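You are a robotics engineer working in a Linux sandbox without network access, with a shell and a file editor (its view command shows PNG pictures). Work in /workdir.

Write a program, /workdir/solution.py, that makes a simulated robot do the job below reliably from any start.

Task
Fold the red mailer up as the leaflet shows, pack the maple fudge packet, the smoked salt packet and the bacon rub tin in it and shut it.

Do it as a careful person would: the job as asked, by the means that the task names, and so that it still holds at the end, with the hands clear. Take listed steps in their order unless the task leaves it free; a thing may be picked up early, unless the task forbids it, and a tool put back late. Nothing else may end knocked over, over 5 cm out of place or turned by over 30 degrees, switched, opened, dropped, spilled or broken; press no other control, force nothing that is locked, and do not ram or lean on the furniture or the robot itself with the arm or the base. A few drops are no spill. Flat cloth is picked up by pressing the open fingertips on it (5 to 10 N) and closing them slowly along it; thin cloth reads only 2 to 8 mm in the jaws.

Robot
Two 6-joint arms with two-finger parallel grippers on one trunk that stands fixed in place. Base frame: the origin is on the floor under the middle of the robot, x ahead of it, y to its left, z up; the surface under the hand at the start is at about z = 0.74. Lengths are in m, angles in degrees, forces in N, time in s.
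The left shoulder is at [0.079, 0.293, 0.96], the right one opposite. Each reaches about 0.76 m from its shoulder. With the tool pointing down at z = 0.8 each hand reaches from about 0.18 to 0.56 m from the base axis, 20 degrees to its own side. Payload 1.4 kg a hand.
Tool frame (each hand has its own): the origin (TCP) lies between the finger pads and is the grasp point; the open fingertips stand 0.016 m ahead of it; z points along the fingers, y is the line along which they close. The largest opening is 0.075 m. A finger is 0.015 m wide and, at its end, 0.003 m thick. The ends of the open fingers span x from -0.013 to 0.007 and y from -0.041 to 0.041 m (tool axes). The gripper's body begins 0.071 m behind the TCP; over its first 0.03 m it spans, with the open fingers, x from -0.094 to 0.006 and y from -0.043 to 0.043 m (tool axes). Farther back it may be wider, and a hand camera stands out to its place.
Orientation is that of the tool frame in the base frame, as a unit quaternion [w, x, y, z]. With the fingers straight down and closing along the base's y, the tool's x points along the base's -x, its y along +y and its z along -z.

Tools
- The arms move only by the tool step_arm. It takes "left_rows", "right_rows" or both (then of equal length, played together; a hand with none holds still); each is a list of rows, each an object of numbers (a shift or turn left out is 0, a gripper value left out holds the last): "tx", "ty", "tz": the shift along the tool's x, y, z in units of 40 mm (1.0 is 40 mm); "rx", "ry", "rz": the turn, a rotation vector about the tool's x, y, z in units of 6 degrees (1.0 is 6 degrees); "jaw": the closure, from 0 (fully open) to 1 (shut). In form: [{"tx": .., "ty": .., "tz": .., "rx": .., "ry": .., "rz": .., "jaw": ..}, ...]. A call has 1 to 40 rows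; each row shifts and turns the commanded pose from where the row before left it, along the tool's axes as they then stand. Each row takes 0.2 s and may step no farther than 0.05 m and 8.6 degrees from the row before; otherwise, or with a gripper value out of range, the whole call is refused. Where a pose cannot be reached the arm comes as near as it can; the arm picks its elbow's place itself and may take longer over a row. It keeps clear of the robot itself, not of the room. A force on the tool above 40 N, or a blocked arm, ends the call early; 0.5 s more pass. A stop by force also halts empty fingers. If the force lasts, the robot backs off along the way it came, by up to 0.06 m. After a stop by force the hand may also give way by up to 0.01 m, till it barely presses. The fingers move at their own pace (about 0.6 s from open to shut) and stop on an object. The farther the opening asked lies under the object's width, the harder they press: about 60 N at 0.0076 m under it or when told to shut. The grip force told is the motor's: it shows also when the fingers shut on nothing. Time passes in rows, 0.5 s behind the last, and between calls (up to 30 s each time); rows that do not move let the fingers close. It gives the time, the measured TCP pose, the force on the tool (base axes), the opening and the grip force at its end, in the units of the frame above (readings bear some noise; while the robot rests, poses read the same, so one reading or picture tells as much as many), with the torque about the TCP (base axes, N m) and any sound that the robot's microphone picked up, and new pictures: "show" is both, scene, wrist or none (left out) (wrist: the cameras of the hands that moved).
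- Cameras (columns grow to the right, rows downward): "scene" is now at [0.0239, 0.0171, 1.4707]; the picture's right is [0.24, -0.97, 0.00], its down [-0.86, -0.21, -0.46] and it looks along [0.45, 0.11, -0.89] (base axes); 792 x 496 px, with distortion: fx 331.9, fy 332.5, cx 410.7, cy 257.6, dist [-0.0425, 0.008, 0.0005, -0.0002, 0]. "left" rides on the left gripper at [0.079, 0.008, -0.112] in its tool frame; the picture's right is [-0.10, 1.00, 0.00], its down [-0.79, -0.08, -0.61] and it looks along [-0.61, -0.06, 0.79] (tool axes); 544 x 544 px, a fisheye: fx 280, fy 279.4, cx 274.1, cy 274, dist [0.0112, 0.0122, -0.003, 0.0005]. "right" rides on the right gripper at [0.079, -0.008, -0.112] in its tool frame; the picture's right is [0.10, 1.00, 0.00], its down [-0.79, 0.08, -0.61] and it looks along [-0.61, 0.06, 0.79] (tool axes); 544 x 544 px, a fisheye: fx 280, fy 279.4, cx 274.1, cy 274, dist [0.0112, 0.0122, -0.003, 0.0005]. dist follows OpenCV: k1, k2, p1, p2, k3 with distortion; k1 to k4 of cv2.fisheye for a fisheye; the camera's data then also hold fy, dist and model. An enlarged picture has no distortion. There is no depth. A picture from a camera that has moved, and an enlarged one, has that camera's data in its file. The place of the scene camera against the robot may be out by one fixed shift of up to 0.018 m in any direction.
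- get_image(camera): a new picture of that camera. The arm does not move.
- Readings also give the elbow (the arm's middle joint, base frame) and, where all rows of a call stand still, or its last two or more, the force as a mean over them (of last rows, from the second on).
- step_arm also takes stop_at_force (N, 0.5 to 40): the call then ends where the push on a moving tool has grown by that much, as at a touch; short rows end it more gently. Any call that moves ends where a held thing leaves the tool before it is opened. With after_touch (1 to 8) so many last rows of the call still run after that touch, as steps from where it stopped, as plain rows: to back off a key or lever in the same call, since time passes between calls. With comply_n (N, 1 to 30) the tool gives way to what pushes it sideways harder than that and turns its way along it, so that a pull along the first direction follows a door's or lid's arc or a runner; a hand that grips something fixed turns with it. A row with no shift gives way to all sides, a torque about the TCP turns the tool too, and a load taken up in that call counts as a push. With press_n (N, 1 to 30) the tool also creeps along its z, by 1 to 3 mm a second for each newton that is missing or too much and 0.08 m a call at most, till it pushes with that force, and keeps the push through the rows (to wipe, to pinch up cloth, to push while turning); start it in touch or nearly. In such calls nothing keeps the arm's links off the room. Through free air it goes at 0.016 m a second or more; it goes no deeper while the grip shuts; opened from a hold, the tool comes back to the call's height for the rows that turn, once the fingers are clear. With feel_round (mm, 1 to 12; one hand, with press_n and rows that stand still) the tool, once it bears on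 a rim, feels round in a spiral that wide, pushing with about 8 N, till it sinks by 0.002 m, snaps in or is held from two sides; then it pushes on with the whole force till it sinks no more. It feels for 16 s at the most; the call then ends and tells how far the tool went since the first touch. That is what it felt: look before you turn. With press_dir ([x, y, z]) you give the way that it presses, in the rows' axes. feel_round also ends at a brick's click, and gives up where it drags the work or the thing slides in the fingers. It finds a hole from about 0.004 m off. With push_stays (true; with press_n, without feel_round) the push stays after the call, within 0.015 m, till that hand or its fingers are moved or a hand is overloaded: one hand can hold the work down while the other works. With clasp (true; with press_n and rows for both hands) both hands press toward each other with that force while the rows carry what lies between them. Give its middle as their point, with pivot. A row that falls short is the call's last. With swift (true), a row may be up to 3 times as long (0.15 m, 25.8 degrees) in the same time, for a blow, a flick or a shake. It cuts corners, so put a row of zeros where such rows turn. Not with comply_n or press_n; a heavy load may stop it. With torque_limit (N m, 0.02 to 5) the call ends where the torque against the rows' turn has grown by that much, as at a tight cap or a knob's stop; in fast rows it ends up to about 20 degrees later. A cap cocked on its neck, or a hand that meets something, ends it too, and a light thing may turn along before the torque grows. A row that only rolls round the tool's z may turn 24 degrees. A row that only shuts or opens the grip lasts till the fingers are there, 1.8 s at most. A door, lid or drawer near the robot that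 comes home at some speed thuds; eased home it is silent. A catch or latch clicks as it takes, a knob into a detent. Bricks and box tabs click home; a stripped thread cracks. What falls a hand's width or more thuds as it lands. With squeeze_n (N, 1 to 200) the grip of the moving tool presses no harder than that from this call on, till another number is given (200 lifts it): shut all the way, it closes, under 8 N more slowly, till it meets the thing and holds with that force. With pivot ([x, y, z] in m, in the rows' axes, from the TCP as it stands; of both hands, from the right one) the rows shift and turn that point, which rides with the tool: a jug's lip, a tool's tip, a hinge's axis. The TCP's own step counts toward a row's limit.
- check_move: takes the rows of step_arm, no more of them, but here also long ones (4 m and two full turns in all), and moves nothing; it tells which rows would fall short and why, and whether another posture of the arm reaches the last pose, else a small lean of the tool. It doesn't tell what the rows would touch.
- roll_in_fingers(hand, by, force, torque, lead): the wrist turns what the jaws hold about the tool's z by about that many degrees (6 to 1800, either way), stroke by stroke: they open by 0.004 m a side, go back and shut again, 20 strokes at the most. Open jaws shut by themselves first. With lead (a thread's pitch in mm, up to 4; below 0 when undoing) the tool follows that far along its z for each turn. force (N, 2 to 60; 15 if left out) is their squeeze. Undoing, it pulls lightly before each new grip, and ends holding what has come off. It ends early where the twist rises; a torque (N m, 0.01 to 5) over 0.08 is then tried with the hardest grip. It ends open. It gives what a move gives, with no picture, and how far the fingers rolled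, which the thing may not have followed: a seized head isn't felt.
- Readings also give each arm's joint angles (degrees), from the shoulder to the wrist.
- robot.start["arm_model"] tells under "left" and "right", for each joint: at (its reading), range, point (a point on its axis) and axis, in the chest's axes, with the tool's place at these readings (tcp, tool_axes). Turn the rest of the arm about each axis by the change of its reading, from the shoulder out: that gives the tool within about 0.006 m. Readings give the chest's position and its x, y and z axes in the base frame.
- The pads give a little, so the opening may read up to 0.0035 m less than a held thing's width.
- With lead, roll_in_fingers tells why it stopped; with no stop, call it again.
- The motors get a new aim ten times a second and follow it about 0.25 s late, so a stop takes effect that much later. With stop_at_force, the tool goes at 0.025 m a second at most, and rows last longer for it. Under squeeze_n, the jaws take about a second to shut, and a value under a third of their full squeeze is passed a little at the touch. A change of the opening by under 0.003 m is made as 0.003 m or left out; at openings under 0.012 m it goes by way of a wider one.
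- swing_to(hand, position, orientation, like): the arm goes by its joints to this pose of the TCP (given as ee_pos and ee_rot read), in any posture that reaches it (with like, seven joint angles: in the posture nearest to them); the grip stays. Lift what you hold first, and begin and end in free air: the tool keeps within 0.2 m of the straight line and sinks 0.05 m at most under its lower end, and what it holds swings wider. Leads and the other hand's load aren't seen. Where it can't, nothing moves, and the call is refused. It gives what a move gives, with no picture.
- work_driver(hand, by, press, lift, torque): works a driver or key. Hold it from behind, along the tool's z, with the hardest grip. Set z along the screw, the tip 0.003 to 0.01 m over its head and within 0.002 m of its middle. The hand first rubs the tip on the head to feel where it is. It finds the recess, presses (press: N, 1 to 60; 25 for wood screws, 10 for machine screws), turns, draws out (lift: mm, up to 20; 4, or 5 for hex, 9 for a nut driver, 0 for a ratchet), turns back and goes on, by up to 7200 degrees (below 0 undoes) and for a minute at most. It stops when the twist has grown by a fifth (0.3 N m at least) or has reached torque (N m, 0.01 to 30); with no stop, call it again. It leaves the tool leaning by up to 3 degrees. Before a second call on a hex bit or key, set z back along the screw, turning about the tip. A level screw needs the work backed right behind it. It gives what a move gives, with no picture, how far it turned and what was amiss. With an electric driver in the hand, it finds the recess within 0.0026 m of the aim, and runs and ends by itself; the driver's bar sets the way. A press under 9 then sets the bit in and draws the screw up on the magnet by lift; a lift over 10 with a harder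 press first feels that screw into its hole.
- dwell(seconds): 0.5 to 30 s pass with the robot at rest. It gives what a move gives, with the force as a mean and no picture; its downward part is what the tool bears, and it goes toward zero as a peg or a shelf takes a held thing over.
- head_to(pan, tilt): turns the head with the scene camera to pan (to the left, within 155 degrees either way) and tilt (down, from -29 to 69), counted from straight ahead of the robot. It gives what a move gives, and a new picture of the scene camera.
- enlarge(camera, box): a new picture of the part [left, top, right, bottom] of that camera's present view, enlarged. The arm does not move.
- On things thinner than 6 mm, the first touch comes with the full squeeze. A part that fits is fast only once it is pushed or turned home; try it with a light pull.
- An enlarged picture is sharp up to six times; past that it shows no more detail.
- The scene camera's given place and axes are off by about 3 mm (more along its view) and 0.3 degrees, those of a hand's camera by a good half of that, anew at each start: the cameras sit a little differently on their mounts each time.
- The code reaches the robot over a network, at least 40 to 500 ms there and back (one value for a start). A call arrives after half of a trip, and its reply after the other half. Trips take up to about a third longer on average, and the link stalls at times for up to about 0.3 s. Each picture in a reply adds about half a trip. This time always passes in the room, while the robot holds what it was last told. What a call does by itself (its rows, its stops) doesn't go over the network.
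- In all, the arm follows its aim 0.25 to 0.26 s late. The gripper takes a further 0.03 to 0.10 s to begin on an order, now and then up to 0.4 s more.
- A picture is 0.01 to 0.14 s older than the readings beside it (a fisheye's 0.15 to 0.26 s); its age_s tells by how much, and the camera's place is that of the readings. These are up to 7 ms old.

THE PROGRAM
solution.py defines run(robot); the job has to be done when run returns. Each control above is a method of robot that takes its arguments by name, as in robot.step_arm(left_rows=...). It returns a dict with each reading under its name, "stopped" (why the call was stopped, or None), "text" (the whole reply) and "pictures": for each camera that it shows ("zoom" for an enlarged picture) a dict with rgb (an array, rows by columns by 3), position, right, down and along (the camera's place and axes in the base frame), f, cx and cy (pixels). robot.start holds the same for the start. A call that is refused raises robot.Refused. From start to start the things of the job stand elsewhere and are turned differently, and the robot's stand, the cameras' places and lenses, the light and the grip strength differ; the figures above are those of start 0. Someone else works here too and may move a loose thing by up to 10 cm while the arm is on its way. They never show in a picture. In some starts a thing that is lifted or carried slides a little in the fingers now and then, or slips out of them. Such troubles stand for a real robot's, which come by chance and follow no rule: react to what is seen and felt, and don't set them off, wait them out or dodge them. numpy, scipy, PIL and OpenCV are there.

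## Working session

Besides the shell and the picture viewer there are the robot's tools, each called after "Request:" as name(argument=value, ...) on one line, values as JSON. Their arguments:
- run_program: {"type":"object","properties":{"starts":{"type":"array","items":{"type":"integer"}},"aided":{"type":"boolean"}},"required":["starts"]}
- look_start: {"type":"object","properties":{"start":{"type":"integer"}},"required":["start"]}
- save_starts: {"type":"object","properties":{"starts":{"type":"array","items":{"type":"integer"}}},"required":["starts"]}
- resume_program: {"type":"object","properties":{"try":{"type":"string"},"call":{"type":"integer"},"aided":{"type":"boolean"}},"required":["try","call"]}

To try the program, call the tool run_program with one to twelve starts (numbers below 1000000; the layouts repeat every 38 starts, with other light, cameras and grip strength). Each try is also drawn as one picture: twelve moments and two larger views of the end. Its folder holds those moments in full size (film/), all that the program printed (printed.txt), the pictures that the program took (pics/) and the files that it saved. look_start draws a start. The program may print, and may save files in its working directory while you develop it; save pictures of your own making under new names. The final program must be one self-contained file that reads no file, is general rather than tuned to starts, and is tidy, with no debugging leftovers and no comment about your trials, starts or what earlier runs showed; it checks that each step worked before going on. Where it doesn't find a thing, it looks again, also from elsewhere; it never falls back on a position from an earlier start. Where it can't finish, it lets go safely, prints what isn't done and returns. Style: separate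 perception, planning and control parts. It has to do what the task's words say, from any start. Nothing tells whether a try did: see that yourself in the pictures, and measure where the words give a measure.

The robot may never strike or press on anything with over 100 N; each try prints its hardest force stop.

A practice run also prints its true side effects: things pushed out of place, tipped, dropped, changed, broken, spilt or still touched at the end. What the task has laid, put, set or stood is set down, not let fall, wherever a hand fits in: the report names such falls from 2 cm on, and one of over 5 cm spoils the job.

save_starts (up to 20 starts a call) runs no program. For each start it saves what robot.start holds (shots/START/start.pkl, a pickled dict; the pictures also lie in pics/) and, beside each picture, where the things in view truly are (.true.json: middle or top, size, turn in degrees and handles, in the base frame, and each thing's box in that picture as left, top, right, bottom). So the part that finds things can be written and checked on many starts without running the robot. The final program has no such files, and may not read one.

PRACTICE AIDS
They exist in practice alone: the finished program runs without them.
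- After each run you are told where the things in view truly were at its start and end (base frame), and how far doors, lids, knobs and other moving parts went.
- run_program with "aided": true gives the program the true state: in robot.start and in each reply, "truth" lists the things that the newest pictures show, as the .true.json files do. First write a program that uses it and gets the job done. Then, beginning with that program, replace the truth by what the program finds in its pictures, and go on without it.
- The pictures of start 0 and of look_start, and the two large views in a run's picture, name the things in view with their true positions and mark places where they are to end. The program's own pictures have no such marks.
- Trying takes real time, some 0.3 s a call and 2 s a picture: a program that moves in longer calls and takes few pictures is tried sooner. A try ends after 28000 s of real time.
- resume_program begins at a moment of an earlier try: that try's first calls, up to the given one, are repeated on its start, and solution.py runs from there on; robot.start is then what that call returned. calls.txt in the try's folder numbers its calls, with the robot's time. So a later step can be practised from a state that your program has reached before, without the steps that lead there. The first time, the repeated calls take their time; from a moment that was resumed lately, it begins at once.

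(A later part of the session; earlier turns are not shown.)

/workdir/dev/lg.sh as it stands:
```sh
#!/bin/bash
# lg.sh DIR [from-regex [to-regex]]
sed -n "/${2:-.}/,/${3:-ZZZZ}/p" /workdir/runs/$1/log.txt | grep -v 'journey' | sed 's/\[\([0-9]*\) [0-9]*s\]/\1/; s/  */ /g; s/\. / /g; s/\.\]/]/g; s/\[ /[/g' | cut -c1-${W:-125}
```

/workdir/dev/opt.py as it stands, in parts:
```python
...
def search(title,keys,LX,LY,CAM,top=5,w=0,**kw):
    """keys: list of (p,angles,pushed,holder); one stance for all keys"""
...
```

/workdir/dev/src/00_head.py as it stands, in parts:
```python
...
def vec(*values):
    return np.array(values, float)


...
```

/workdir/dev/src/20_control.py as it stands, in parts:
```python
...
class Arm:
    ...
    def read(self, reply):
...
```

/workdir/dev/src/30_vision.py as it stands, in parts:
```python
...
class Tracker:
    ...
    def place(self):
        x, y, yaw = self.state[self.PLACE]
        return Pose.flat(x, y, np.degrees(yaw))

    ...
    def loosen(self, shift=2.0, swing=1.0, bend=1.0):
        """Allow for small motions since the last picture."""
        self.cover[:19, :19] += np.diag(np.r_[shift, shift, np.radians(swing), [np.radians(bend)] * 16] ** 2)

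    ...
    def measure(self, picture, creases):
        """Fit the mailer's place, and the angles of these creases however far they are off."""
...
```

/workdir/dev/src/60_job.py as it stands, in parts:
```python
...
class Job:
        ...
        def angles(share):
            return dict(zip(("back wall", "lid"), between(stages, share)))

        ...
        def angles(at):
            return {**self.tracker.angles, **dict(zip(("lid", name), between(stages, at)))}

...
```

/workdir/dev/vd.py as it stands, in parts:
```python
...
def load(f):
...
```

```bash
cd /workdir/dev; ./lg.sh 064_start486 . '=== front' | cut -c1-100; grep -n "class FrontGrip" -A62 src/40_paths.py; grep -h -i "hardest" ../runs/064*/*.txt | cut -c1-150
```

```text
=== survey call 5
6 measured fw~0 | at[340 10 -165 0]
6 raise the front wall
10 clear the table
10 park maple fudge packet [412 188 0] 18 -> [428 352 0] 0
24 clear the table
24 park smoked salt packet [312 235 0] 86 -> [536 340 0] 90
38 bite grip 1 -32 ease 17
42 bite -0.2 
49 bite -6.8 at[344 1 -165 0]
56 bite -16.5 at[345 -5 -165 0]
 fit 63 right 0.55 ld_front_wall>raise_front_wall
63 bite -14.5 at[345 -11 -166 0]
 fit 70 right 0.4 ld_front_wall>raise_front_wall
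 fit 71 scene 0.33 ld_front_wall>raise_front_wall
71 bite 10.0 at[344 -24 -166 0]
80 measured fw~5 | at[337 -24 -165 0]
80 raise the front wall
84 bite grip 1 -32 ease 19
88 bite -1.2 
95 bite 0.2 
102 bite -0.9 at[338 -30 -166 0]
109 bite -1.2 at[338 -35 -166 0]
116 bite -5.7 at[339 -42 -166 0]
124 measured fw~5 | fw=3 at[339 -48 -167 0]
124 raise the front wall
128 bite grip 1 -32 ease 20
132 bite 1.2 
139 bite -7.8 at[340 -58 -167 0]
 fit 146 right 0.56 ld_front_wall>raise_front_wall
146 bite 6.2 fw=9 at[340 -70 -168 0]
 fit 154 right 0.1 ld_front_wall>raise_front_wall
 fit 155 scene 0.0 ld_front_wall>raise_front_wall
155 bite 19.3 fw=22 at[341 -86 -169 0]
 fit 163 right 0.04 ld_front_wall>raise_front_wall
 fit 164 scene 0.0 ld_front_wall>raise_front_wall
164 bite 56.4 fw=19 at[322 -101 -167 0]
167 measured fw~18 | 
167 raise the front wall
171 clear the table
171 park bacon rub tin [276 -381 0] 0 -> [440 -416 0] 140
185 bite grip 1 -32 ease 28
189 bite 15.8 
 fit 197 right 0.06 ld_front_wall>raise_front_wall
 fit 198 scene 0.0 ld_front_wall>raise_front_wall
198 bite 44.4 fw=36 at[326 -137 -168 0]
 fit 206 right 0.03 ld_front_wall>raise_front_wall
 fit 207 scene 0.0 ld_front_wall>raise_front_wall
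207 bite 62.0 at[329 -128 -170 0]
210 measured fw~34 | 
210 raise the front wall
214 clear the table
214 park bacon rub tin [442 -424 0] 0 -> [500 -416 0] 120
228 bite grip 1 -32 ease 30
232 bite 34.2 
 fit 240 right 0.48 ld_front_wall>raise_front_wall
 fit 241 scene 0.0 ld_front_wall>raise_front_wall
241 bite 62.0 fw=54 at[326 -146 -169 0]
244 measured fw~53 | 
=== front call 244
245 measured fw~52 bw~-2 | 
245 raise the back wall
254 carried 1 -70 8 to [390 -0 0] -112
258 measured fw~65 | fw=65 at[405 -11 -113 0]
267 carried 1 32 2 to [390 0 0] -112
268 measured | fw=89 at[401 -5 -112 0]
270 overbent: fw=142 lfe=-9 rfe=-9 at[407 -1 -113 1] lerr[5 -0 3]
273 measured | fw=93 lfe=-5 rfe=-5 at[395 0 -112 0]
278 tipped: fw=85 bw=33 low=4 at[403 -3 -112 33]
 fit 286 scene 0.53 fold_back_wall>measured
286 measured fw~57 bw~9 tipped | bw=11 low=1 at[396 1 -112 11]
286 raise the back wall
290 measured fw~57(TRUE 85) | at[395 1 -112 0]
294 lifted: bw=75 l=6 rlw=34 rerr[2 -2 -7]
301 measured fw~67 bw~38 | bw=38 l=1 rlw=16
301 raise the back wall
308 pushed: fw=81 bw=144 l=15 lbe=-14 rbe=-14 rlw=3 rerr[7 -29 19]
315 measured fw~68 bw~88 | fw=68 bw=88 l=7 rlw=11
=== back call 315
316 measured lbe~-13 | 
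316 turn the left back ear in
317 measured fw~68 | 
326 carried 1 50 4 to [400 0 0] -90
327 measured | fw=89 bw=84 at[405 -4 -90 0]
335 measured lbe~55 | lbe=55
335 turn the left back ear in
343 measured lbe~97 | bw=75 lbe=96
344 measured lfe~-5 | 
344 turn the left front ear in
352 measured lfe~94 | lfe=94
=== ears_l call 353
354 measured rbe~-16 | 
354 turn the right back ear in
358 measured fw~86 | fw=86
374 measured rbe~58 | rbe=56
374 turn the right back ear in
382 measured rbe~91 | rbe=90
383 measured rfe~-5 | 
383 turn the right front ear in
391 measured rfe~92 | fw=88 rfe=92
=== ears_r call 392
393 measured bw~72 l~8 rlw~14 | 
393 straighten the lid
399 lid pinched: rlw=2
401 lid bent: bw=92 l=-13 at[403 -8 -94 0]
406 measured bw~87 l~-8(TRUE -1) rlw~4 | bw=84 l=-1 rlw=9
406 fold the right side
407 measured row~-0 riw~-0 | 
414 wedged: row=5 at[403 -3 -94 0]
416 outer up: row=88 rwt=6 riw=5 rerr[-8 -0 4]
418 half rolled: rbe=94 rwt=86 riw=16 rerr[2 -6 -5]
420 rolled: rfe=89 rbe=90 rwt=94 riw=69 rerr[-13 2 7]
425 held 18.3: fw=91 rwt=80 riw=88 at[404 -7 -94 2]
427 pinched 8.7: rwt=75 riw=105
 TEXT 428 heard: click, click
429 stroked 9.3 z-4 [1 2 18]: bw=88 rwt=84 riw=96 at[395 -13 -95 0] rerr[9 -20 -22]
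436 pressed 0 0: rwt=90 riw=91 at[408 -6 -94 0]
=== side_r call 439
440 measured bw~90 l~-4 llw~-1 | 
440 fold the left side
441 measured low~0 liw~-4 | 
442 measured fw~89 | 
457 wedged: low=4 at[403 -12 -93 3]
459 outer up: low=87 lwt=5 liw=4 lerr[6 -2 0]
461 half rolled: fw=88 lwt=92 liw=15 lerr[-5 -6 -6]
463 rolled: lfe=89 lbe=89 lwt=98 liw=64 lerr[13 0 7]
468 held 20.9: lwt=88 liw=77 lerr[6 -2 -1]
470 pinched 9.6: low=90 lwt=70 liw=109
 TEXT 471 heard: click, click
472 stroked 9.3 z-4 [4 -4 13]: lwt=83 liw=98 at[395 -3 -93 0] lerr[-7 -25 -22]
480 pressed 0 0: lwt=91 liw=90 at[409 -10 -93 0] lerr[0 -10 -10]
=== side_l call 483
486 maple fudge packet at [-360 -10] -88
486 pack the maple fudge packet
500 maple fudge packet at [-55 7] -91 TRUE [-54 1] 88 z12 tilt 0
503 bacon rub tin at [404 112] 93
503 pack the bacon rub tin
517 bacon rub tin at [55 -4] 93 TRUE [55 -5] -22 z12 tilt 0
520 smoked salt packet at [-361 107] -179
520 pack the smoked salt packet
534 smoked salt packet at [-7 5] -88 TRUE [-5 4] 91 z12 tilt 0
=== pack call 534
535 measured llw~1 | 
535 turn the left lid wing in
536 measured fw~90 | 
547 left lid wing half: llw=93 lerr[15 -19 0]
550 left lid wing pushed from 1: l=-5 llw=161 lerr[0 5 5]
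555 measured llw~96 | l=-2 llw=94
556 measured rlw~8 | 
556 turn the right lid wing in
560 measured fw~89 | 
571 right lid wing half: rlw=94 rerr[-16 -18 2]
574 right lid wing pushed from 9: l=-5 rlw=161 rerr[-3 6 6]
579 measured rlw~99 | l=-2 rlw=94
=== wings call 579
580 measured l~-4 tf~4 | 
580 bend the tuck flap
592 tuck pinched: tf=3
595 tuck bent: tf=81
600 measured l~-3 tf~47 | tf=47
=== flaps call 600
600 shut the lid
606 closing [22 75] lead [0 4 10] lag [-3 -4 -1]: bw=91 l=21 tf=70 rerr[3 -0 -9]
607 seen 89 28 69
611 closing [35 96] lead [0 12 13] lag [-7 -11 -6]: l=31 tf=96 rerr[7 -1 -7]
612 seen 89 38 101
616 closing [46 112] lead [0 13 18] lag [-8 -14 -13]: l=37 tf=117 rerr[8 1 -4]
617 seen 89 44 114
621 closing [50 116] lead [0 11 15] lag [-7 -19 -11]: l=34 tf=127 rerr[7 8 -4]
622 seen 88 40 124
626 closing [58 118] lead [0 11 15] lag [-5 -25 -15]: tf=136 rerr[5 15 -1]
627 seen 88 38 121
631 closing [67 114] lead [0 11 15] lag [-3 -32 -22]: rerr[3 21 6]
632 seen 89 39 103
636 released: l=45 tf=87 rerr[6 18 7]
 STOPPED 639 shut>shut_lid>withdraw>move>move stopped in row 7 (right hand): the held thing left the
646 side view 89 17 82 l=18 tf=82 at[397 -10 -98 0]
646 shut the lid
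655 closing [22 82] lead [0 4 10] lag [-1 8 -7]: l=20 rerr[1 -12 -3]
656 seen 89 24 64
660 closing [35 96] lead [0 7 4] lag [-4 19 -10]: bw=88 l=41 rerr[4 -26 6]
661 seen 88 44 89
665 closing [46 112] lead [0 17 13] lag [-10 15 -6]: l=54 tf=112 at[414 -14 -89 0] rerr[10 -33 -7]
 fit 666 left 0.05 shut>shut_lid>tuck_in
 fit 668 left 0.6 shut>shut_lid>tuck_in
668 seen 89 52 119
672 closing [50 116] lead [0 18 21] lag [0 -9 -21]: l=23 tf=147 rerr[-0 -9 0]
673 seen 88 25 122
677 closing [58 118] lead [0 18 21] lag [-3 -14 -16]: tf=154 rerr[3 -4 -5]
678 seen 87 30 117
682 closing [67 114] lead [0 18 21] lag [-4 -13 -13]: tf=149 rerr[4 -5 -8]
683 seen 86 30 120
687 released: tf=102 rerr[14 -23 -21]
695 side view 88 9 72 l=7 tf=74 rlw=76
695 shut the lid
704 closing [22 75] lead [0 4 10] lag [-2 11 -5]: l=12 tf=84 rerr[2 -15 -5]
705 seen 89 17 77
709 closing [35 96] lead [0 -4 6] lag [-4 11 -2]: l=19 tf=123 rerr[4 -8 -3]
710 seen 88 24 122
714 closing [46 112] lead [0 -23 2] lag [-6 22 3]: l=10 tf=108 rerr[6 1 -6]
715 seen 87 18 84
719 closing [46 112] lead [0 -35 -28] lag [-6 33 35]: tf=92 rerr[6 3 -7]
720 seen 87 -12 110
724 closing [46 112] lead [0 -38 -25] lag [-7 36 35]: rerr[7 2 -11]
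725 seen 87 -12 111
729 closing [46 112] lead [0 -38 -24] lag [-8 38 35]: rerr[8 0 -12]
730 seen 87 -12 111
While trying to shut the lid: the tuck flap does not bend far enough
735 shut the lid
 fit 740 right 0.51 shut>shut_lid>tuck_in>come_to
746 closing [22 111] lead [0 4 10] lag [0 -8 -14]: l=20 tf=101
747 seen 94 17 114
751 closing [35 111] lead [0 -2 6] lag [1 -16 -20]: bw=91 tf=110 rwt=95 riw=86 rerr[-1 19 14]
752 seen 93 21 117
756 closing [46 112] lead [0 -18 -7] lag [5 -24 -24]: tf=125 rlw=73 rerr[-5 42 32]
757 seen 92 24 121
761 closing [46 112] lead [0 -36 -27] lag [6 -23 -20]: l=22 tf=129 rerr[-6 59 46]
762 seen 91 25 125
766 closing [50 116] lead [0 -35 -28] lag [8 -25 -18]: tf=137 rerr[-8 61 46]
767 seen 90 27 113
771 closing [58 118] lead [0 -35 -28] lag [7 -30 -26]: tf=145 rlw=70 rerr[-7 65 54]
772 seen 89 28 120
776 closing [67 114] lead [0 -35 -28] lag [2 -28 -38]: tf=154 at[393 -19 -99 0] rerr[-2 63 66]
 fit 777 left 0.1 shut>shut_lid>tuck_in
779 seen 90 28 68
783 released: tf=93 at[386 -19 -103 0] rerr[-1 37 33]
 fit 791 left 0.04 shut>is_shut
 fit 792 scene 0.21 shut>is_shut
792 side view 90 90 90 l=-3 tf=75 rlw=30 at[361 -19 -115 0]
=== shut call 793
795 end real 4202 cpu 171: 
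58:class FrontGrip:
59-    """Ways of a hand that closes across the front wall, at some x and with some lean along it."""
60-
61-    DEPTH, LEAST_HOLD, HINGE = 62.5, 22.0, PANELS["front wall"].hinge
62-
63-    def __init__(self, side, x, lean, camera, height=33.0):
64-        self.side, self.x, self.height, self.R = side, x, height, stance(camera, lean, 0, 0)
65-        self.corner = -(FINGER[:, [0, 2]] @ self.R[2, [0, 2]]).min()
66-
67-    def bite(self, roll, span=OPEN, down=0.0, forward=0.0, lift=0.0, width=None):
68-        """One fingertip bears on the bottom; the other, `span` from it, lifts the wall by its edge."""
69-        rolled = turn(-X, roll - 2)
70-        tip, half = vec(self.x, -49, CARD + self.corner), rolled @ Y * span / 2
71-        near, far = vec(0, forward, -down), rolled @ Z * lift
72-        return Way(Pose(tip - half, rolled @ self.R), near + far, width, cross(half, near - far))
73-
74-    def climb(self, first, roll, down):
75-        """The fingers close on the slanting wall and right it, one sliding up its inner face."""
76-        held, rolled, ways = self.DEPTH * sin(first), turn(-X, roll), []
77-        for width in steps(self.DEPTH * cos(first), np.sqrt(max(self.LEAST_HOLD ** 2 - held ** 2, 0)), 5):
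78-            angle = np.degrees(np.arctan2(held, width))
79-            offset = vec(self.x, width / 2 - self.DEPTH * cos(angle), self.DEPTH * sin(angle) + 1 + self.corner - held)
80-            ways.append(Way(Pose(self.HINGE + rolled @ offset, rolled @ self.R), -down * Z, max(width - 2, 0),
81-                            cross(rolled @ Y * width / 2, -down * Z) - X * PANELS["front wall"].torque))
82-        return ways
83-
84-    def pinch(self, angle, down=0.0, width=None, height=None):
85-        """The fingers lie along the wall, their ends at the grip's height on it or at another."""
86-        rolled = turn(-X, angle - 90)
87-        torque = -X * PANELS["front wall"].torque * (angle > 95)
88-        return Way(Pose(self.HINGE + rolled @ vec(self.x, 0, height or self.height), rolled @ self.R), -down * Z, width, torque)
89-
90-
91-def front_grips():
92-    return [FrontGrip(*option) for option in itertools.product((LEFT, RIGHT), (-70, -32, 32, 70), (0, 15, 30), (-1, 1))]
93-
94-
95-class Fingertip:
96-    """Ways of a hand whose shut fingers stand on a point and come from some heading."""
97-
98-    def __init__(self, side, heading, lean, camera):
99-        self.side, self.R = side, turn(Z, heading) @ stance(RIGHT, lean, 0, camera)
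100-
101-    def way(self, point, force=(0, 0, 0)):
102-        return Way(standing_on(point, self.R), force, 0)
103-
104-
105-def fingertips():
106-    return [Fingertip(*option) for option in itertools.product((LEFT, RIGHT), range(0, 360, 30), (10, 35, 58), (-90, 90))]
107-
108-
109-class Grasp:
110-    """Ways of a hand that holds an item, in the item's frame. Its camera lies toward the heading."""
111-
112-    def __init__(self, side, heading, lean, offset=0.0):
113-        self.side, self.heading = side, heading
114-        self.pose = Pose.flat(0, 0, heading) @ standing_on(vec(offset, 0, 3), stance(RIGHT, lean, 0, 0))
115-
116-    def way(self, height=0.0, width=None, force=(0, 0, 0)):
117-        return Way(self.pose.shifted(height * Z), force, width)
118-
119-
120-# Where the items go in the mailer, in the order of packing.
```

```bash
cd /workdir/dev; for d in ../runs/064* ../runs/05[0-8]*; do python3 - $d <<'E'
import sys,re
t=open(sys.argv[1]+'/log.txt').read().split('=== front')[0]
if 'bite grip' not in t: sys.exit()
o=[]
for l in t.split('\n'):
    m=re.search(r'bite grip (\S+) (\S+)',l)
    if m:o.append(f'|G{m[1]},{m[2]}');continue
    m=re.search(r'\] bite (\S+) (?:fw=(\S+))? ?(?:.*at\[(.*)\])?',l)
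    if m:o.append((m[2] or '.')+('@'+','.join(m[3].replace('.',' ').split()[:2]) if m[3] else ''))
    m=re.search(r'measured.*\|.*?(?:fw=(\S+))? ?(?:at\[(.*)\])?$',l)
    if m:o.append('m'+(m[1] or '')+('@'+','.join(m[2].replace('.',' ').split()[:3]) if m[2] else ''))
    if 'STOPPED' in l:o.append('STOP')
print(sys.argv[1][8:],' '.join(o)[:260])
E
done; cat src/20_control.py | sed -n 1,262p
```

```text
064_start474 m@379,-74,-49 |G1,70 . 9 24@384,-69 58 m
064_start475 m@332,19,-75 |G-1,32 . 8 .@342,21 13@347,22 31@368,27 m26@373,31,-73 |G-1,32 . 52@383,38 m
064_start478 m@437,35,-103 |G1,70 . 8 27@444,32 53@456,27 m
064_start480 m@359,-70,-105 |G1,-70 . 9 26@363,-73 52@379,-81 m
064_start481 m@452,-50,-95 |G1,32 . 9 22@463,-52 m |G1,32 . 68@470,-52 m
064_start482 m@317,-31,-106 |G1,-70 . 8@321,-33 12@329,-35 18 m |G1,-70 . STOP STOP 42@353,-45 67@361,-50 m
064_start483 m@427,-18,-126 |G1,32 . 6 22@433,-22 52@450,-37 m
064_start484 m@381,172,-102 |G-1,32 . .@395,164 11 22@421,153 57 m
064_start485 m@392,-39,-98 |G1,32 . 9 STOP . STOP . 27@399,-42 m68
064_start486 m@340,10,-165 |G1,-32 . .@344,1 .@345,-5 .@345,-11 .@344,-24 m@337,-24,-165 |G1,-32 . . .@338,-30 .@338,-35 .@339,-42 m3@339,-48,-167 |G1,-32 . .@340,-58 9@340,-70 22@341,-86 19@322,-101 m |G1,-32 . 36@326,-137 .@329,-128 m |G1,-32 . 54@326,-146 m
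064_start487 m@506,-77,22 |G1,-70 . . 9 27@503,-69 58@497,-70 m
064_start488 m@349,-97,-82 |G1,32 m@368,-63,-82 |G-1,-32 . STOP . 7 STOP . 21@376,-62 STOP m56@381,-63,-81
051_start17 m@456,2,-93 |G1,70 m65@465,-1,-93
051_start8 m@445,-13,-60 |G-1,-70 m54@458,12,-62
052_start17 m@456,2,-93 |G1,70 m62@467,0,-93
052_start20 m@453,-147,-95 STOP |G1,-70 STOP m3 |G1,-70 m68@462,-151,-100
052_start34 m@429,-13,-76 |G-1,-32 STOP m7 |G-1,-32 STOP m13 |G-1,-32 STOP m37@441,-6,-77 |G-1,-32 m68
052_start4 m@460,188,-157 |G-1,32 m54@463,174,-157
052_start9 m@462,16,-105 |G1,70 STOP m10 |G1,70 m62@474,15,-106
053_start155 m@260,-47,-101 |G1,-70 m@282,-40,-101 |G1,-70 m@329,-26,-101 |G1,-70 m11@318,-28,-98 |G1,-70 m |G1,-70 m |G1,-70 m
053_start169 m@456,2,-93 |G1,70 STOP m19@466,1,-94 |G1,70 STOP
053_start173 m@301,177,-122 |G-1,-70 m@319,152,-122 |G1,-32 m |G1,-70 STOP m@319,148,-122 |G1,-70 STOP m@319,144,-121 |G1,-70 STOP m |G1,-70 STOP m@318,139,-120
053_start199 m@462,16,-105 |G1,70 m59@475,8,-105
053_start213 m@473,149,107 |G-1,70 m7@461,151,108 |G-1,70 m59@396,122,102
053_start224 m@429,-13,-76 |G-1,-32 STOP m29 |G-1,-32 m65@435,-3,-77
053_start230 m@304,-140,-10 |G1,70 STOP m12@305,-133,-8 |G1,70 STOP m24@308,-122,-6 |G1,70 m51@307,-96,-5
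053_start261 m@290,30,-28 |G-1,70 m |G-1,70 m@308,68,-23
053_start266 m@306,-50,-80 |G-1,70 m |G-1,70 m |G-1,70 m |G-1,70 m |G-1,70 m |G-1,70 m
053_start277 m@364,37,-152 |G-1,-70 m@341,39,-144 |G1,-32 m26@348,9,-139 |G1,-32 m68@350,4,-141
053_start286 m@453,-147,-95 |G1,-70 STOP m12 |G1,-70 m65@429,-156,-94
056_start305 m@360,38,-75 |G-1,32 . 8 .@374,46 16 22 STOP m35@380,48,-73 |G-1,32 . 68@387,53 m
056_start309 m@462,-93,-40 |G-1,-70 . 10 23@468,-85 68 m
056_start310 m@499,28,-142 |G1,70 . 10 22@507,5 69@507,0 m
056_start349 m@418,57,-155 |G1,32 . 5@421,53 10@423,44 . 60 m
056_start350 m@445,-13,-60 |G-1,-70 . 6 11@438,-6 28@452,6 m |G-1,-70 . 57@458,19 m
056_start352 m@429,50,-148 |G1,32 . 8@432,44 12@428,44 26@436,20 STOP 36@439,14 m64@440,3,-150
056_start392 m@437,-101,-96 |G1,-32 . STOP . 6 14@443,-101 32@449,-105 m68@442,-106,-98
056_start393 m@443,12,-8 |G-1,-70 . .@444,16 .@443,26 8@445,32 . m15@443,40,-5 |G-1,-70 . 30@428,84 .@418,83 m |G-1,-70 .@439,90 53@437,104 m
056_start394 m@508,35,-34 |G-1,-70 . 9 28@512,41 54@518,51 m
056_start433 m@317,-2,-111 |G1,-70 . STOP . 9 21@325,-5 54@337,-17 m
056_start434 m@334,-32,-116 |G1,-70 . . . .@338,-32 . m@333,-30,-116 |G1,-70 . STOP 11 .@337,-37 .@338,-46 m |G1,-70 . .@341,-51 . m |G1,-70 . .@346,-60 . m |G1,-70 . .@343,-65 . .@349,-75 . m@342,-76,-119 |G1,-70 . . .@338,-76 .@344,-81 . m@337,-83,-119 |G1,-32 . .@339,-8
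# ==========================================================================================
# Control
# ==========================================================================================

OPEN = 75.0


class Blocked(Setback):
    """The robot ended a motion early."""


class Way:
    """A point of a hand's path: its pose, its opening, and the force and torque that it is to exert."""

    def __init__(self, pose, force=(0, 0, 0), width=None, torque=(0, 0, 0)):
        self.pose, self.width = pose, width
        self.force, self.torque = np.asarray(force, float), np.asarray(torque, float)

    @property
    def load(self):
        return np.r_[self.force, self.torque]

    def seen_from(self, frame):
        """The same way, given in the frame in which `frame` places this one's."""
        return Way(frame @ self.pose, frame.R @ self.force, self.width, frame.R @ self.torque)


class Arm:
    """One arm. It turns paths into rows that allow for its soft and sticky joints."""

    STIFFNESS = vec(80, 80, 80, 10, 10, 10) * 1000
    DEAD_BAND = np.radians([0.35, 1.5, 0.95, 0.8, 0.8, 0.8])
    LIMIT_MARGIN, MOST_BEND, MOST_LAG = np.radians(2.0), np.radians(13.5), 138.0
    STAND_CORNER = vec(164, 167)  # x and z, with the margin that the robot keeps from its stand
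    FINGER_SPHERES = [(0, 1.5, -6, 8), (-4, 3, -17, 12), (-11, 4, -33, 18), (-6, 8, -55, 17), (-34, 8, -58, 22),
                      (-12, 10, -76, 21), (-42, 10, -78, 21), (-72, 10, -80, 21)]
    GRIPPER_SPHERES = [(x, y, -102, 27) for x in (-16, -44, -72) for y in (-22, 22)] + [
        (-44, 0, -135, 36), (-44, 0, -170, 36), (15, 0, -138, 15), (38, 0, -138, 15), (60, 0, -138, 15),
        (89, 0, -140, 24)]

    def __init__(self, name, start):
        self.name = name
        chest = Pose(world_point(start["chest position"]), np.array(start["chest axes"]).T)
        self.chain = Chain(start["arm_model"][name], chest)
        self.joint_offsets, self.stand = np.zeros(6), Pose()
        self.bands = np.array([self.DEAD_BAND, self.DEAD_BAND])
        self.read(start)
        self.restart()
        self.width_sent = self.width

    def read(self, reply):
        w, x, y, z = reply[f"{self.name}_ee_rot"]
        tool = Pose(world_point(reply[f"{self.name}_ee_pos"]), Rotation.from_quat([x, y, z, w]).as_matrix())
        self.reading = tool @ Pose(Chain.FINGER_END * Z)
        joints = np.radians(reply[f"{self.name}_joint angles"])[Chain.JOINTS]
        self.q = self.chain.inverse(self.reading, joints)[0]
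        self.width = reply[f"{self.name}_width"] * 1000
        self.sensed_force = np.array(reply[f"{self.name}_contact_force"], float)

    def restart(self):
        """Take the pose that is read as the one that is commanded."""
        self.aim, self.aim_q, self.goal_q = self.reading, self.q, self.q
        self.heading, self.load = np.zeros(6), np.zeros(6)

    def forward(self, q):
        """The hand's true pose at these joint readings, and its Jacobian."""
        hand, J = self.chain.forward(q + self.joint_offsets)
        return self.stand @ hand, J

    @property
    def pose(self):
        return self.forward(self.q)[0]

    @property
    def goal(self):
        return self.forward(self.goal_q)[0]

    def solve(self, pose, q=None):
        """Joint readings for a true pose, and by how much they miss it."""
        return self.chain.inverse(pose, self.chain.guess(pose) if q is None else q, self.forward, self.LIMIT_MARGIN)

    def spheres(self, q=None, width=None, upper_arm=True):
        """Centres and radii of spheres that cover the arm and its gripper."""
        hand, points, axes = self.chain.links((self.q if q is None else q) + self.joint_offsets)
        half = (self.width if width is None else width) / 2
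        gripper = [(x, side * (half + y), z, r) for side in (-1, 1) for x, y, z, r in self.FINGER_SPHERES]
        gripper = np.array(gripper + self.GRIPPER_SPHERES)
        motor = points[4] + 30 * axes[4] * np.sign((points[4] - points[5]) @ axes[4])
        centres, radii = [hand(gripper[:, :3]), motor], [gripper[:, 3], [38]]
        for joint, count, radius in ((1, 6 * upper_arm, 50), (2, 7, 44), (3, 2, 40), (4, 2, 38)):
            centres.append(np.linspace(points[joint], points[joint + 1], count))
            radii.append(np.full(count, radius))
        return self.stand(np.vstack(centres)), np.concatenate(radii)

    def bend(self, q, load):
        """How far a load at the hand bends each joint."""
        return self.chain.forward(q)[1].T @ load / self.STIFFNESS

    def strain(self, q, bend):
        """The share that this bend has of the most that the robot allows."""
        lag = self.chain.forward(q + bend)[0].p - self.chain.forward(q)[0].p
        return max(np.abs(bend).max() / self.MOST_BEND, norm(lag) / self.MOST_LAG)

    def stand_gap(self, q, width):
        """How far the robot reckons the arm to be from its stand, and the direction away from that."""
        centres, radii = self.spheres(q - self.joint_offsets, width, upper_arm=False)
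        beyond = self.stand.inverse()(centres)[:, [0, 2]] - self.STAND_CORNER
        beyond = np.maximum(beyond, np.minimum(beyond.max(1), 0)[:, None])
        gaps = np.where(beyond.max(1) > 0, np.hypot(*beyond.T), beyond.max(1)) - radii
        x, z = beyond[gaps.argmin()]
        return gaps.min(), unit(vec(x, 0, z)) if max(x, z) > 0 else X

    def ease(self, ways, least=0.0):
        """How far the ways stay from the arm's limits, in about degrees; no use going on under `least`."""
        ease, q = 30.0, None
        for way in ways:
            q, miss = self.solve(way.pose, q)
            joints, (low, high) = np.degrees(q), np.degrees(self.chain.limits).T
            ease = min(ease, (joints - low).min() - 2, (high - joints).min() - 2, (joints[2] - 22) / 2, 146 - joints[2],
                       80 - abs(joints[4] - 90), self.stand_gap(q, way.width)[0] / 2 + 3, 30 - 30 * miss)
            if way.load.any():
                bend = self.bend(q, way.load)
                ease = min(ease, 62 - 54 * self.strain(q, bend), self.stand_gap(q + bend, way.width)[0] / 2 + 12)
            if ease < least:
                break
        return ease

    def rows_along(self, ways, step, swing):
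        """For each way, the rows of a straight line to it, at most `step` mm and `swing` degrees each."""
        legs, pose, load, width = [], self.goal, self.load, self.width_sent
        for way in ways:
            twist, end_width = pose.twist_to(way.pose), width if way.width is None else way.width
            ramp = 2 if norm(load[:3]) < 1 and norm(way.force) > 9 else 1  # meet the work slowly
            count = int(max(norm(twist[:3]) / step, np.degrees(norm(twist[3:])) / swing,
                            ramp * norm(way.force - load[:3]) / 4.5, abs(end_width - width) / 25) + 0.99) or 1
            rows = []
            for share in np.arange(1, count + 1) / count:
                q = self.solve(pose.nudged(twist * share), self.goal_q)[0]
                rows += self._rows_to(q, load + (way.load - load) * share ** ramp, max(width, end_width))
                self._set_width(rows[-1], width + (end_width - width) * share, share == 1)
            legs.append(rows)
            pose, load, width = way.pose, way.load, end_width
        return legs

    def rows_by_joints(self, ways, step, swing):
        """Rows for a journey through free air, on which the joints turn evenly."""
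        rows, width = [], max(self.width_sent, ways[-1].width or 0)
        for way in ways:
            first, last = self.goal_q, self.solve(way.pose)[0]
            shift = norm(way.pose.p - self.goal.p)
            count = int(max(shift / step, np.degrees(np.abs(last - first).max()) / swing)) + 1
            for share in np.arange(1, count + 1) / count:
                rows += self._rows_to(first + (last - first) * share, way.load, width)
        if ways[-1].width is not None:
            self._set_width(rows[0], ways[-1].width, True)
        return rows

    def _set_width(self, row, width, exact):
        if abs(width - self.width_sent) > (0.01 if exact else 3.5):
            self.width_sent = width
            row["jaw"] = float(np.clip(1 - width / OPEN, 0, 1))

    def _rows_to(self, q, load, width):
        """Aim beyond q by the joints' dead bands and by what the load bends them, but clear of the stand."""
        self.heading = np.clip(self.heading + (q - self.goal_q) / np.radians(0.15), -1, 1)
        self.goal_q, self.load = q, load
        bend = self.bend(q, load)
        aim_q = q + bend / max(self.strain(q, bend), 1) + self.heading * np.where(self.heading > 0, *self.bands)
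        gap, away = self.stand_gap(aim_q, width)
        if gap < 0:
            aim_q = self.chain.inverse(self.chain.forward(aim_q)[0].shifted(-gap * away), aim_q)[0]
        self.aim_q = np.clip(aim_q, *self.chain.limits.T)
        aim = self.chain.forward(self.aim_q)[0]
        to_tool = Pose(-Chain.FINGER_END * Z)
        change = (self.aim @ to_tool).inverse() @ aim @ to_tool
        self.aim = aim
        spin = rot_log(change.R)
        count = int(max(norm(change.p) / 49, np.degrees(norm(spin)) / 8.5)) + 1
        rows = []
        for i in range(count):
            shift = rot_exp(spin * i / count).T @ change.p
            values = np.r_[shift / 40, np.degrees(spin) / 6] / count
            rows.append(dict(zip(("tx", "ty", "tz", "rx", "ry", "rz"), values.tolist())))
        return rows

    def learn_dead_bands(self):
        """At rest in free air, each joint trails its aim by its dead band."""
        trail = (self.aim_q - self.q) * self.heading
        for i in np.flatnonzero(np.abs(self.heading) == 1):
            band = self.bands[int(self.heading[i] < 0)]
            band[i] += 0.6 * (np.clip(trail[i], 0.2 * self.DEAD_BAND[i], 2 * self.DEAD_BAND[i]) - band[i])


class Body:
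    """The robot: moves the two arms together and keeps their readings."""

    def __init__(self, robot):
        self.robot = robot
        self.arms = {name: Arm(name, robot.start) for name in HANDS}
        self.clicks = 0

    def move(self, hand, ways, step=12.0, swing=5.0, rest=1, **options):
        """Lead a hand in straight lines along its ways, then rest for some rows.

        Card that gives way between the fingers makes the robot stop as for a lost hold. The hand then goes on.
        """
        for _ in range(5):
            legs = self.arms[hand].rows_along(ways, step, swing)
            played = self._play(hand, sum(legs, []) + [{}] * rest, **options)
            if played is None:
                return
            ways = ways[min(np.searchsorted(np.cumsum([len(leg) for leg in legs]), played), len(ways) - 1):]
        raise Blocked("the card does not follow the fingers")

    def travel(self, hand, ways):
        """Take a hand through free air along its ways."""
        if self._play(hand, self.arms[hand].rows_by_joints(ways, 35.0, 7.0) + [{}] * 2) is not None:
            raise Blocked("something went out of the fingers")
        self.arms[hand].learn_dead_bands()

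    def wait(self, seconds):
        self._note(self.robot.dwell(seconds=seconds))

    def _play(self, hand, rows, **options):
        """Play rows. If the robot stops them for a lost hold, tell how many it has played."""
        for first in range(0, len(rows), 40):
            reply = self.robot.step_arm(**{f"{hand}_rows": rows[first:first + 40]}, **options)
            self._note(reply)
            if reply["stopped"]:
                self._restart(hand)
                lost = re.search(r"row (\d+).*left the tool", reply["stopped"])
                if lost:
                    return first + int(lost[1])
                raise Blocked(reply["stopped"])
            if f"{hand} hand out of reach" in reply["text"]:
                self._command_anew(hand, reply)
                raise Blocked(f"the {hand} hand fell short")
        return None

    def _command_anew(self, hand, reply):
        """Where a hand fell short, the robot has changed its command: set that to the pose that is read."""
        self.arms[hand].restart()
        with contextlib.suppress(self.robot.Refused):
            self._note(self.robot.swing_to(hand=hand, position=reply[f"{hand}_ee_pos"],
                                           orientation=reply[f"{hand}_ee_rot"], like=reply[f"{hand}_joint angles"]))

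    def _restart(self, hand):
        """A stop leaves both arms slack where they are. If the other was holding, it takes up its load again."""
        arm, other = sorted(self.arms.values(), key=lambda arm: arm.name != hand)
        hold = Way(other.goal, other.load[:3], None, other.load[3:])
        arm.restart()
        other.restart()
        arm.width_sent = arm.width
        if hold.load.any():
            self.move(other.name, [hold])

    def _note(self, reply):
        self.clicks += sum(line.count("click") for line in reply["text"].splitlines() if line.startswith("heard"))
        for arm in self.arms.values():
            arm.read(reply)
```

```bash
cd /workdir/dev; cat vd.py v4.py t5.py; ls ../runs/064_start486 | head -30 | tr '\n' ' '
```

```text
exec(open('/workdir/dev/base.py').read())
def load(f):
    o=pickle.load(open(f,'rb'));n=int(f.split('_start')[1].split('/')[0])%38
    st=pickle.load(open(f'/workdir/shots/{n}/start.pkl','rb'));arms={h:Arm(h,st) for h in HANDS}
    for h,a in arms.items():
        for k,v in o['state']['arms'][h].items(): setattr(a,k,Pose(*v) if isinstance(v,tuple) else v)
    tr=Tracker(arms);tr.state,tr.cover=o['state']['state'].copy(),o['state']['cover'].copy()
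    tr.tipped=o['state'].get('tipped',False)
    if o['data']['rgb'].ndim<3: o['data']['rgb']=cv2.imdecode(o['data']['rgb'],1)
    p=Picture(o['camera'],o['data']);tr.place_camera(p)
    return tr,p,{k:t['now'] for k,t in o['truth'].items() if k in PANELS and 'now' in t}
exec(open('/workdir/dev/vd.py').read())
import sys
ims=[]
for a in sys.argv[1:]:
    f,*cs=a.split(':');tr,p,T=load(f'/workdir/runs/{f}.pkl');cs=[n for c in cs for n in CREASES if ''.join(w[0] for w in n.split())==c]
    if cs:
        tr.loosen(4,2);r=tr.measure(p,cs);print(f,r,tr.fits,tr.tipped,round(tr.share,2),{k:(round(tr.angles[k]),round(T.get(k,-99))) for k in cs})
    im=overlay(tr,p) if cs else p.data['rgb'][...,::-1].copy();im=cv2.resize(im,(792,496)) if im.shape[0]!=544 else np.hstack([cv2.resize(im,(496,496)),np.zeros((496,296,3),np.uint8)])
    cv2.putText(im,f,(5,20),0,.6,(0,255,255),2);ims.append(im)
save(ims)
exec(open('/workdir/dev/vd.py').read())
import sys,multiprocessing as mp,re
AB={''.join(w[0] for w in n.split()):n for n in CREASES}
def one(a):
    f,cs,old=a
    tr,p,T=load(f);o=pickle.load(open(f,'rb'))
    r=tr.measure(p,cs)
    return f,r,[(c,old[c],round(tr.angles[c]),round(T.get(c,0)),c in o['fresh']) for c in cs]
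if __name__=='__main__':
    jobs=[]
    for d in sorted(sum((glob.glob(f'/workdir/runs/{g}') for g in sys.argv[2:]),[])):
        for l in open(d+'/log.txt'):
            m=re.match(r'\[(\d+) \d+s\]   measured (.*?)\|',l)
            if m and glob.glob(f'{d}/p{int(m[1]):03d}.pkl'):
                old={AB[a]:int(v) for a,v in re.findall(r'(\w+)~(-?\d+)',m[2])}
                cs=[c for c in old if 'wall top' not in c][:3]
                if 'back wall' in cs and 'front wall' in cs: cs=['back wall','front wall']
                if cs and re.search(sys.argv[1],' '.join(cs)): jobs.append((f'{d}/p{int(m[1]):03d}.pkl',cs,old))
    print(len(jobs))
    with mp.Pool(2) as P:
        n=0
        for f,r,v in P.imap(one,jobs):
            bad=[x for x in v if abs(x[1]-x[2])>6 or x[4] and abs(x[2]-x[3])>9]
            if bad or not r: print(f[14:-4],r,bad,flush=True)
c_back.pkl c_ears_l.pkl c_ears_r.pkl c_flaps.pkl c_front.pkl c_pack.pkl c_shut.pkl c_side_l.pkl c_side_r.pkl c_survey.pkl c_wings.pkl calls.txt film film.png log.txt p004.pkl p005.pkl p006.pkl p007.pkl p008.pkl p009.pkl p010.pkl p012.pkl p021.pkl p022.pkl p023.pkl p024.pkl p026.pkl p035.pkl p036.pkl 
```

```bash
cd /workdir/dev; cat > t8.py <<'E'
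exec(open('/workdir/dev/vd.py').read())
import sys,multiprocessing as mp,re
def one(f):
    o=pickle.load(open(f,'rb'));res=[]
    m=o['truth']['red mailer']
    for sh,sw,fwd in ((0,0,0),(8,2,5),(14,3,8)):
        tr,p,T=load(f)
        tr.loosen(sh,sw,0); tr.state[:2]+=fwd*tr.place.R[:2,1]
        r=tr.measure(p,['front wall'])
        e=tr.place.R.T@(tr.place.p-vec(m['centre'][0]*1000,m['centre'][1]*1000,0))
        res.append(f"{'ok' if r else 'NO'} {tr.share:.2f} fw{tr.angles['front wall']:3.0f} e{e[0]:3.0f},{e[1]:3.0f}")
    return f"{f[14:-4]} T{T['front wall']:3.0f} | "+' | '.join(res)
if __name__=='__main__':
    jobs=[]
    for d in sorted(sum((glob.glob(f'/workdir/runs/{g}') for g in sys.argv[1:]),[])):
        L=open(d+'/log.txt').read().split('\n')
        for i,l in enumerate(L):
            m=re.match(r'\[(\d+) \d+s\] bite -?\d',l)
            if m:
                n=int(m[1])
                while n>0:
                    f=f'{d}/p{n:03d}.pkl'
                    if glob.glob(f) and pickle.load(open(f,'rb'))['camera']!='scene': break
                    n-=1
                jobs.append(f)
    with mp.Pool(2) as P:
        for s in P.imap(one,jobs): print(s,flush=True)
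E
timeout 550 python t8.py 064_start486 064_start475 064_start482 064_start484 056_start393
```

```text
056_start393/p032 T  0 | ok 0.94 fw  0 e  1, -0 | ok 0.95 fw  0 e  0, -0 | ok 0.95 fw  0 e -0, -0
056_start393/p039 T  0 | ok 0.95 fw  1 e -1, -3 | ok 0.94 fw  2 e -1, -3 | ok 0.94 fw  2 e -1, -3
056_start393/p046 T  0 | ok 0.49 fw-20 e  2,-10 | ok 0.96 fw  0 e -1, -3 | ok 0.97 fw  2 e -1, -3
056_start393/p053 T  8 | ok 0.96 fw  8 e -2, -4 | ok 0.96 fw  9 e -1, -2 | ok 0.96 fw  9 e -1, -2
056_start393/p060 T 10 | ok 0.95 fw 10 e -1, -4 | ok 0.96 fw 11 e -1, -3 | ok 0.96 fw 11 e -1, -3
056_start393/p076 T 15 | ok 0.95 fw 13 e  1,  1 | ok 0.95 fw 13 e -0,  1 | ok 0.95 fw 13 e -0,  1
056_start393/p084 T 30 | NO 0.08 fw 36 e 19,-42 | NO 0.08 fw 36 e 19,-37 | NO 0.08 fw 36 e 19,-34
056_start393/p093 T 29 | NO 0.12 fw 62 e 29,-40 | NO 0.19 fw 62 e 29,-35 | NO 0.24 fw 62 e 29,-32
056_start393/p131 T 30 | ok 0.95 fw 30 e  2, -0 | ok 0.95 fw 30 e  2,  0 | ok 0.95 fw 30 e  2,  0
056_start393/p139 T 53 | ok 0.89 fw 51 e  1, -3 | ok 0.86 fw 51 e  1, -1 | ok 0.86 fw 51 e  1, -1
064_start475/p028 T  0 | ok 0.88 fw  1 e -5,  1 | ok 0.88 fw  1 e -4,  0 | ok 0.88 fw  1 e -4,  0
064_start475/p035 T  8 | ok 0.87 fw 10 e -4, -2 | ok 0.88 fw 10 e -3, -2 | ok 0.88 fw 10 e -3, -2
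064_start475/p043 T 11 | NO 0.50 fw 26 e -4,-10 | ok 0.95 fw 11 e -4, -1 | ok 0.94 fw 11 e -4, -1
064_start475/p053 T 13 | ok 0.83 fw 19 e -3, -2 | ok 0.89 fw 14 e -2, -0 | ok 0.90 fw 14 e -2, -0
064_start475/p061 T 31 | NO 0.10 fw 45 e -4,-23 | ok 0.88 fw 29 e  0,  0 | ok 0.92 fw 28 e  1,  1
064_start475/p079 T 26 | ok 0.98 fw 26 e  1,  6 | ok 0.98 fw 26 e  0,  6 | ok 0.98 fw 26 e  0,  6
064_start475/p087 T 52 | ok 0.96 fw 52 e  3,  2 | ok 0.95 fw 50 e  3,  5 | ok 0.95 fw 50 e  3,  5
064_start482/p060 T  0 | ok 0.95 fw -1 e  3,  1 | ok 0.95 fw  1 e  2, -0 | ok 0.95 fw  1 e  2, -0
064_start482/p067 T  8 | ok 0.95 fw  9 e -0, -2 | ok 0.95 fw  9 e -1, -2 | ok 0.95 fw  9 e -1, -2
064_start482/p075 T 12 | ok 0.58 fw-12 e -1, -6 | ok 0.92 fw 13 e -0, -2 | ok 0.92 fw 13 e -0, -2
064_start482/p082 T 18 | ok 0.91 fw 15 e -2, -2 | ok 0.94 fw 16 e -2, -1 | ok 0.94 fw 16 e -2, -1
064_start482/p093 T 18 | ok 0.98 fw 16 e -6,  7 | ok 0.97 fw 14 e -7,  7 | ok 0.97 fw 14 e -7,  7
064_start482/p103 T 42 | NO 0.04 fw 46 e -8,-19 | ok 0.94 fw 38 e -9,  6 | ok 0.94 fw 38 e -9,  6
064_start482/p113 T 67 | ok 0.87 fw 69 e -9,  3 | ok 0.98 fw 66 e -9,  8 | ok 0.99 fw 66 e -9,  8
064_start484/p042 T  0 | ok 0.94 fw  1 e  3, -4 | ok 0.94 fw -1 e  4, -4 | ok 0.94 fw -1 e  4, -4
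064_start484/p049 T  0 | NO 0.19 fw 12 e -1,-19 | ok 0.99 fw -1 e  3, -4 | ok 0.99 fw  0 e  3, -5
064_start484/p058 T 11 | ok 0.93 fw 11 e  2, -4 | ok 0.93 fw 12 e  2, -4 | ok 0.92 fw 12 e  2, -4
064_start484/p066 T 22 | NO 0.05 fw 28 e -4,-31 | ok 0.89 fw 25 e  1, -6 | ok 0.99 fw 22 e  1, -4
064_start484/p076 T 57 | ok 0.98 fw 55 e -0, -3 | ok 0.98 fw 55 e -0, -3 | ok 0.98 fw 55 e -0, -3
064_start486/p042 T -0 | ok 0.98 fw -0 e  7, -3 | ok 0.99 fw -0 e  7, -3 | ok 0.99 fw -0 e  7, -3
064_start486/p049 T  0 | ok 0.60 fw-13 e  5,-10 | ok 0.98 fw  1 e  8, -5 | ok 0.97 fw  1 e  8, -5
064_start486/p056 T  0 | ok 0.61 fw-17 e  5,-11 | ok 0.98 fw  0 e  8, -5 | ok 0.98 fw -0 e  8, -5
064_start486/p063 T  0 | ok 0.53 fw-20 e  4,-14 | ok 0.98 fw -1 e  8, -5 | ok 0.98 fw -1 e  8, -5
064_start486/p070 T  0 | NO 0.35 fw 10 e  1,-25 | ok 0.96 fw -3 e  7, -6 | ok 0.96 fw -1 e  7, -6
064_start486/p088 T  0 | ok 0.98 fw -1 e  5, -4 | ok 0.98 fw -0 e  5, -4 | ok 0.98 fw -1 e  5, -4
064_start486/p095 T  0 | ok 0.98 fw  0 e  6, -6 | ok 0.98 fw  1 e  6, -6 | ok 0.98 fw  0 e  7, -5
064_start486/p102 T  0 | ok 0.97 fw -1 e  6, -6 | ok 0.98 fw  1 e  6, -5 | ok 0.98 fw  1 e  6, -5
064_start486/p109 T  0 | ok 0.98 fw -3 e  6, -6 | ok 0.97 fw -0 e  7, -5 | ok 0.98 fw  1 e  6, -5
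064_start486/p116 T  0 | ok 0.67 fw-12 e  5, -9 | ok 0.98 fw -0 e  7, -5 | ok 0.98 fw -0 e  7, -5
064_start486/p132 T  3 | ok 0.99 fw  1 e  5, -4 | ok 0.99 fw  1 e  6, -4 | ok 0.99 fw  1 e  6, -4
064_start486/p139 T  5 | ok 0.70 fw -8 e  4,-10 | ok 0.98 fw  4 e  6, -6 | ok 0.98 fw  4 e  6, -6
064_start486/p146 T  9 | ok 0.85 fw  6 e  3, -8 | ok 0.96 fw  7 e  5, -6 | ok 0.96 fw  8 e  5, -6
064_start486/p154 T 22 | NO 0.10 fw 19 e  1,-24 | ok 0.95 fw 20 e  5, -5 | ok 0.95 fw 20 e  5, -5
064_start486/p163 T 19 | NO 0.03 fw 56 e-20,-35 | ok 0.31 fw 54 e -5,-17 | ok 0.85 fw 23 e  5, -8
064_start486/p189 T 19 | ok 0.89 fw 14 e  5, -0 | ok 0.88 fw 16 e  5,  0 | ok 0.88 fw 16 e  5,  0
064_start486/p197 T 36 | NO 0.04 fw 44 e  0,-37 | NO 0.06 fw 44 e  0,-32 | ok 0.92 fw 31 e  4,  1
064_start486/p206 T 35 | NO 0.03 fw 62 e  5,-29 | ok 0.90 fw 32 e  5,  1 | ok 0.90 fw 30 e  5,  1
064_start486/p232 T 35 | ok 0.77 fw 34 e  5, -0 | ok 0.75 fw 34 e  6,  1 | ok 0.75 fw 34 e  6,  1
064_start486/p240 T 54 | NO 0.41 fw 62 e -1,-18 | ok 0.88 fw 51 e  6, -1 | ok 0.87 fw 51 e  6, -1
```

```bash
cd /workdir/dev; sed -n 42,50p ../runs/064_start486/calls.txt | cut -c1-300; ls ../runs/064_start486 | grep -v '^p[0-9]' | tr '\n' ' '; cat ../runs/064_start486/printed.txt | head -5
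```

```text
42 70.0 s get_image
43 74.9 s step_arm
44 76.5 s step_arm
45 79.7 s step_arm
46 83.4 s dwell
47 85.8 s step_arm
48 87.5 s step_arm
49 87.7 s get_image
50 92.5 s step_arm
```

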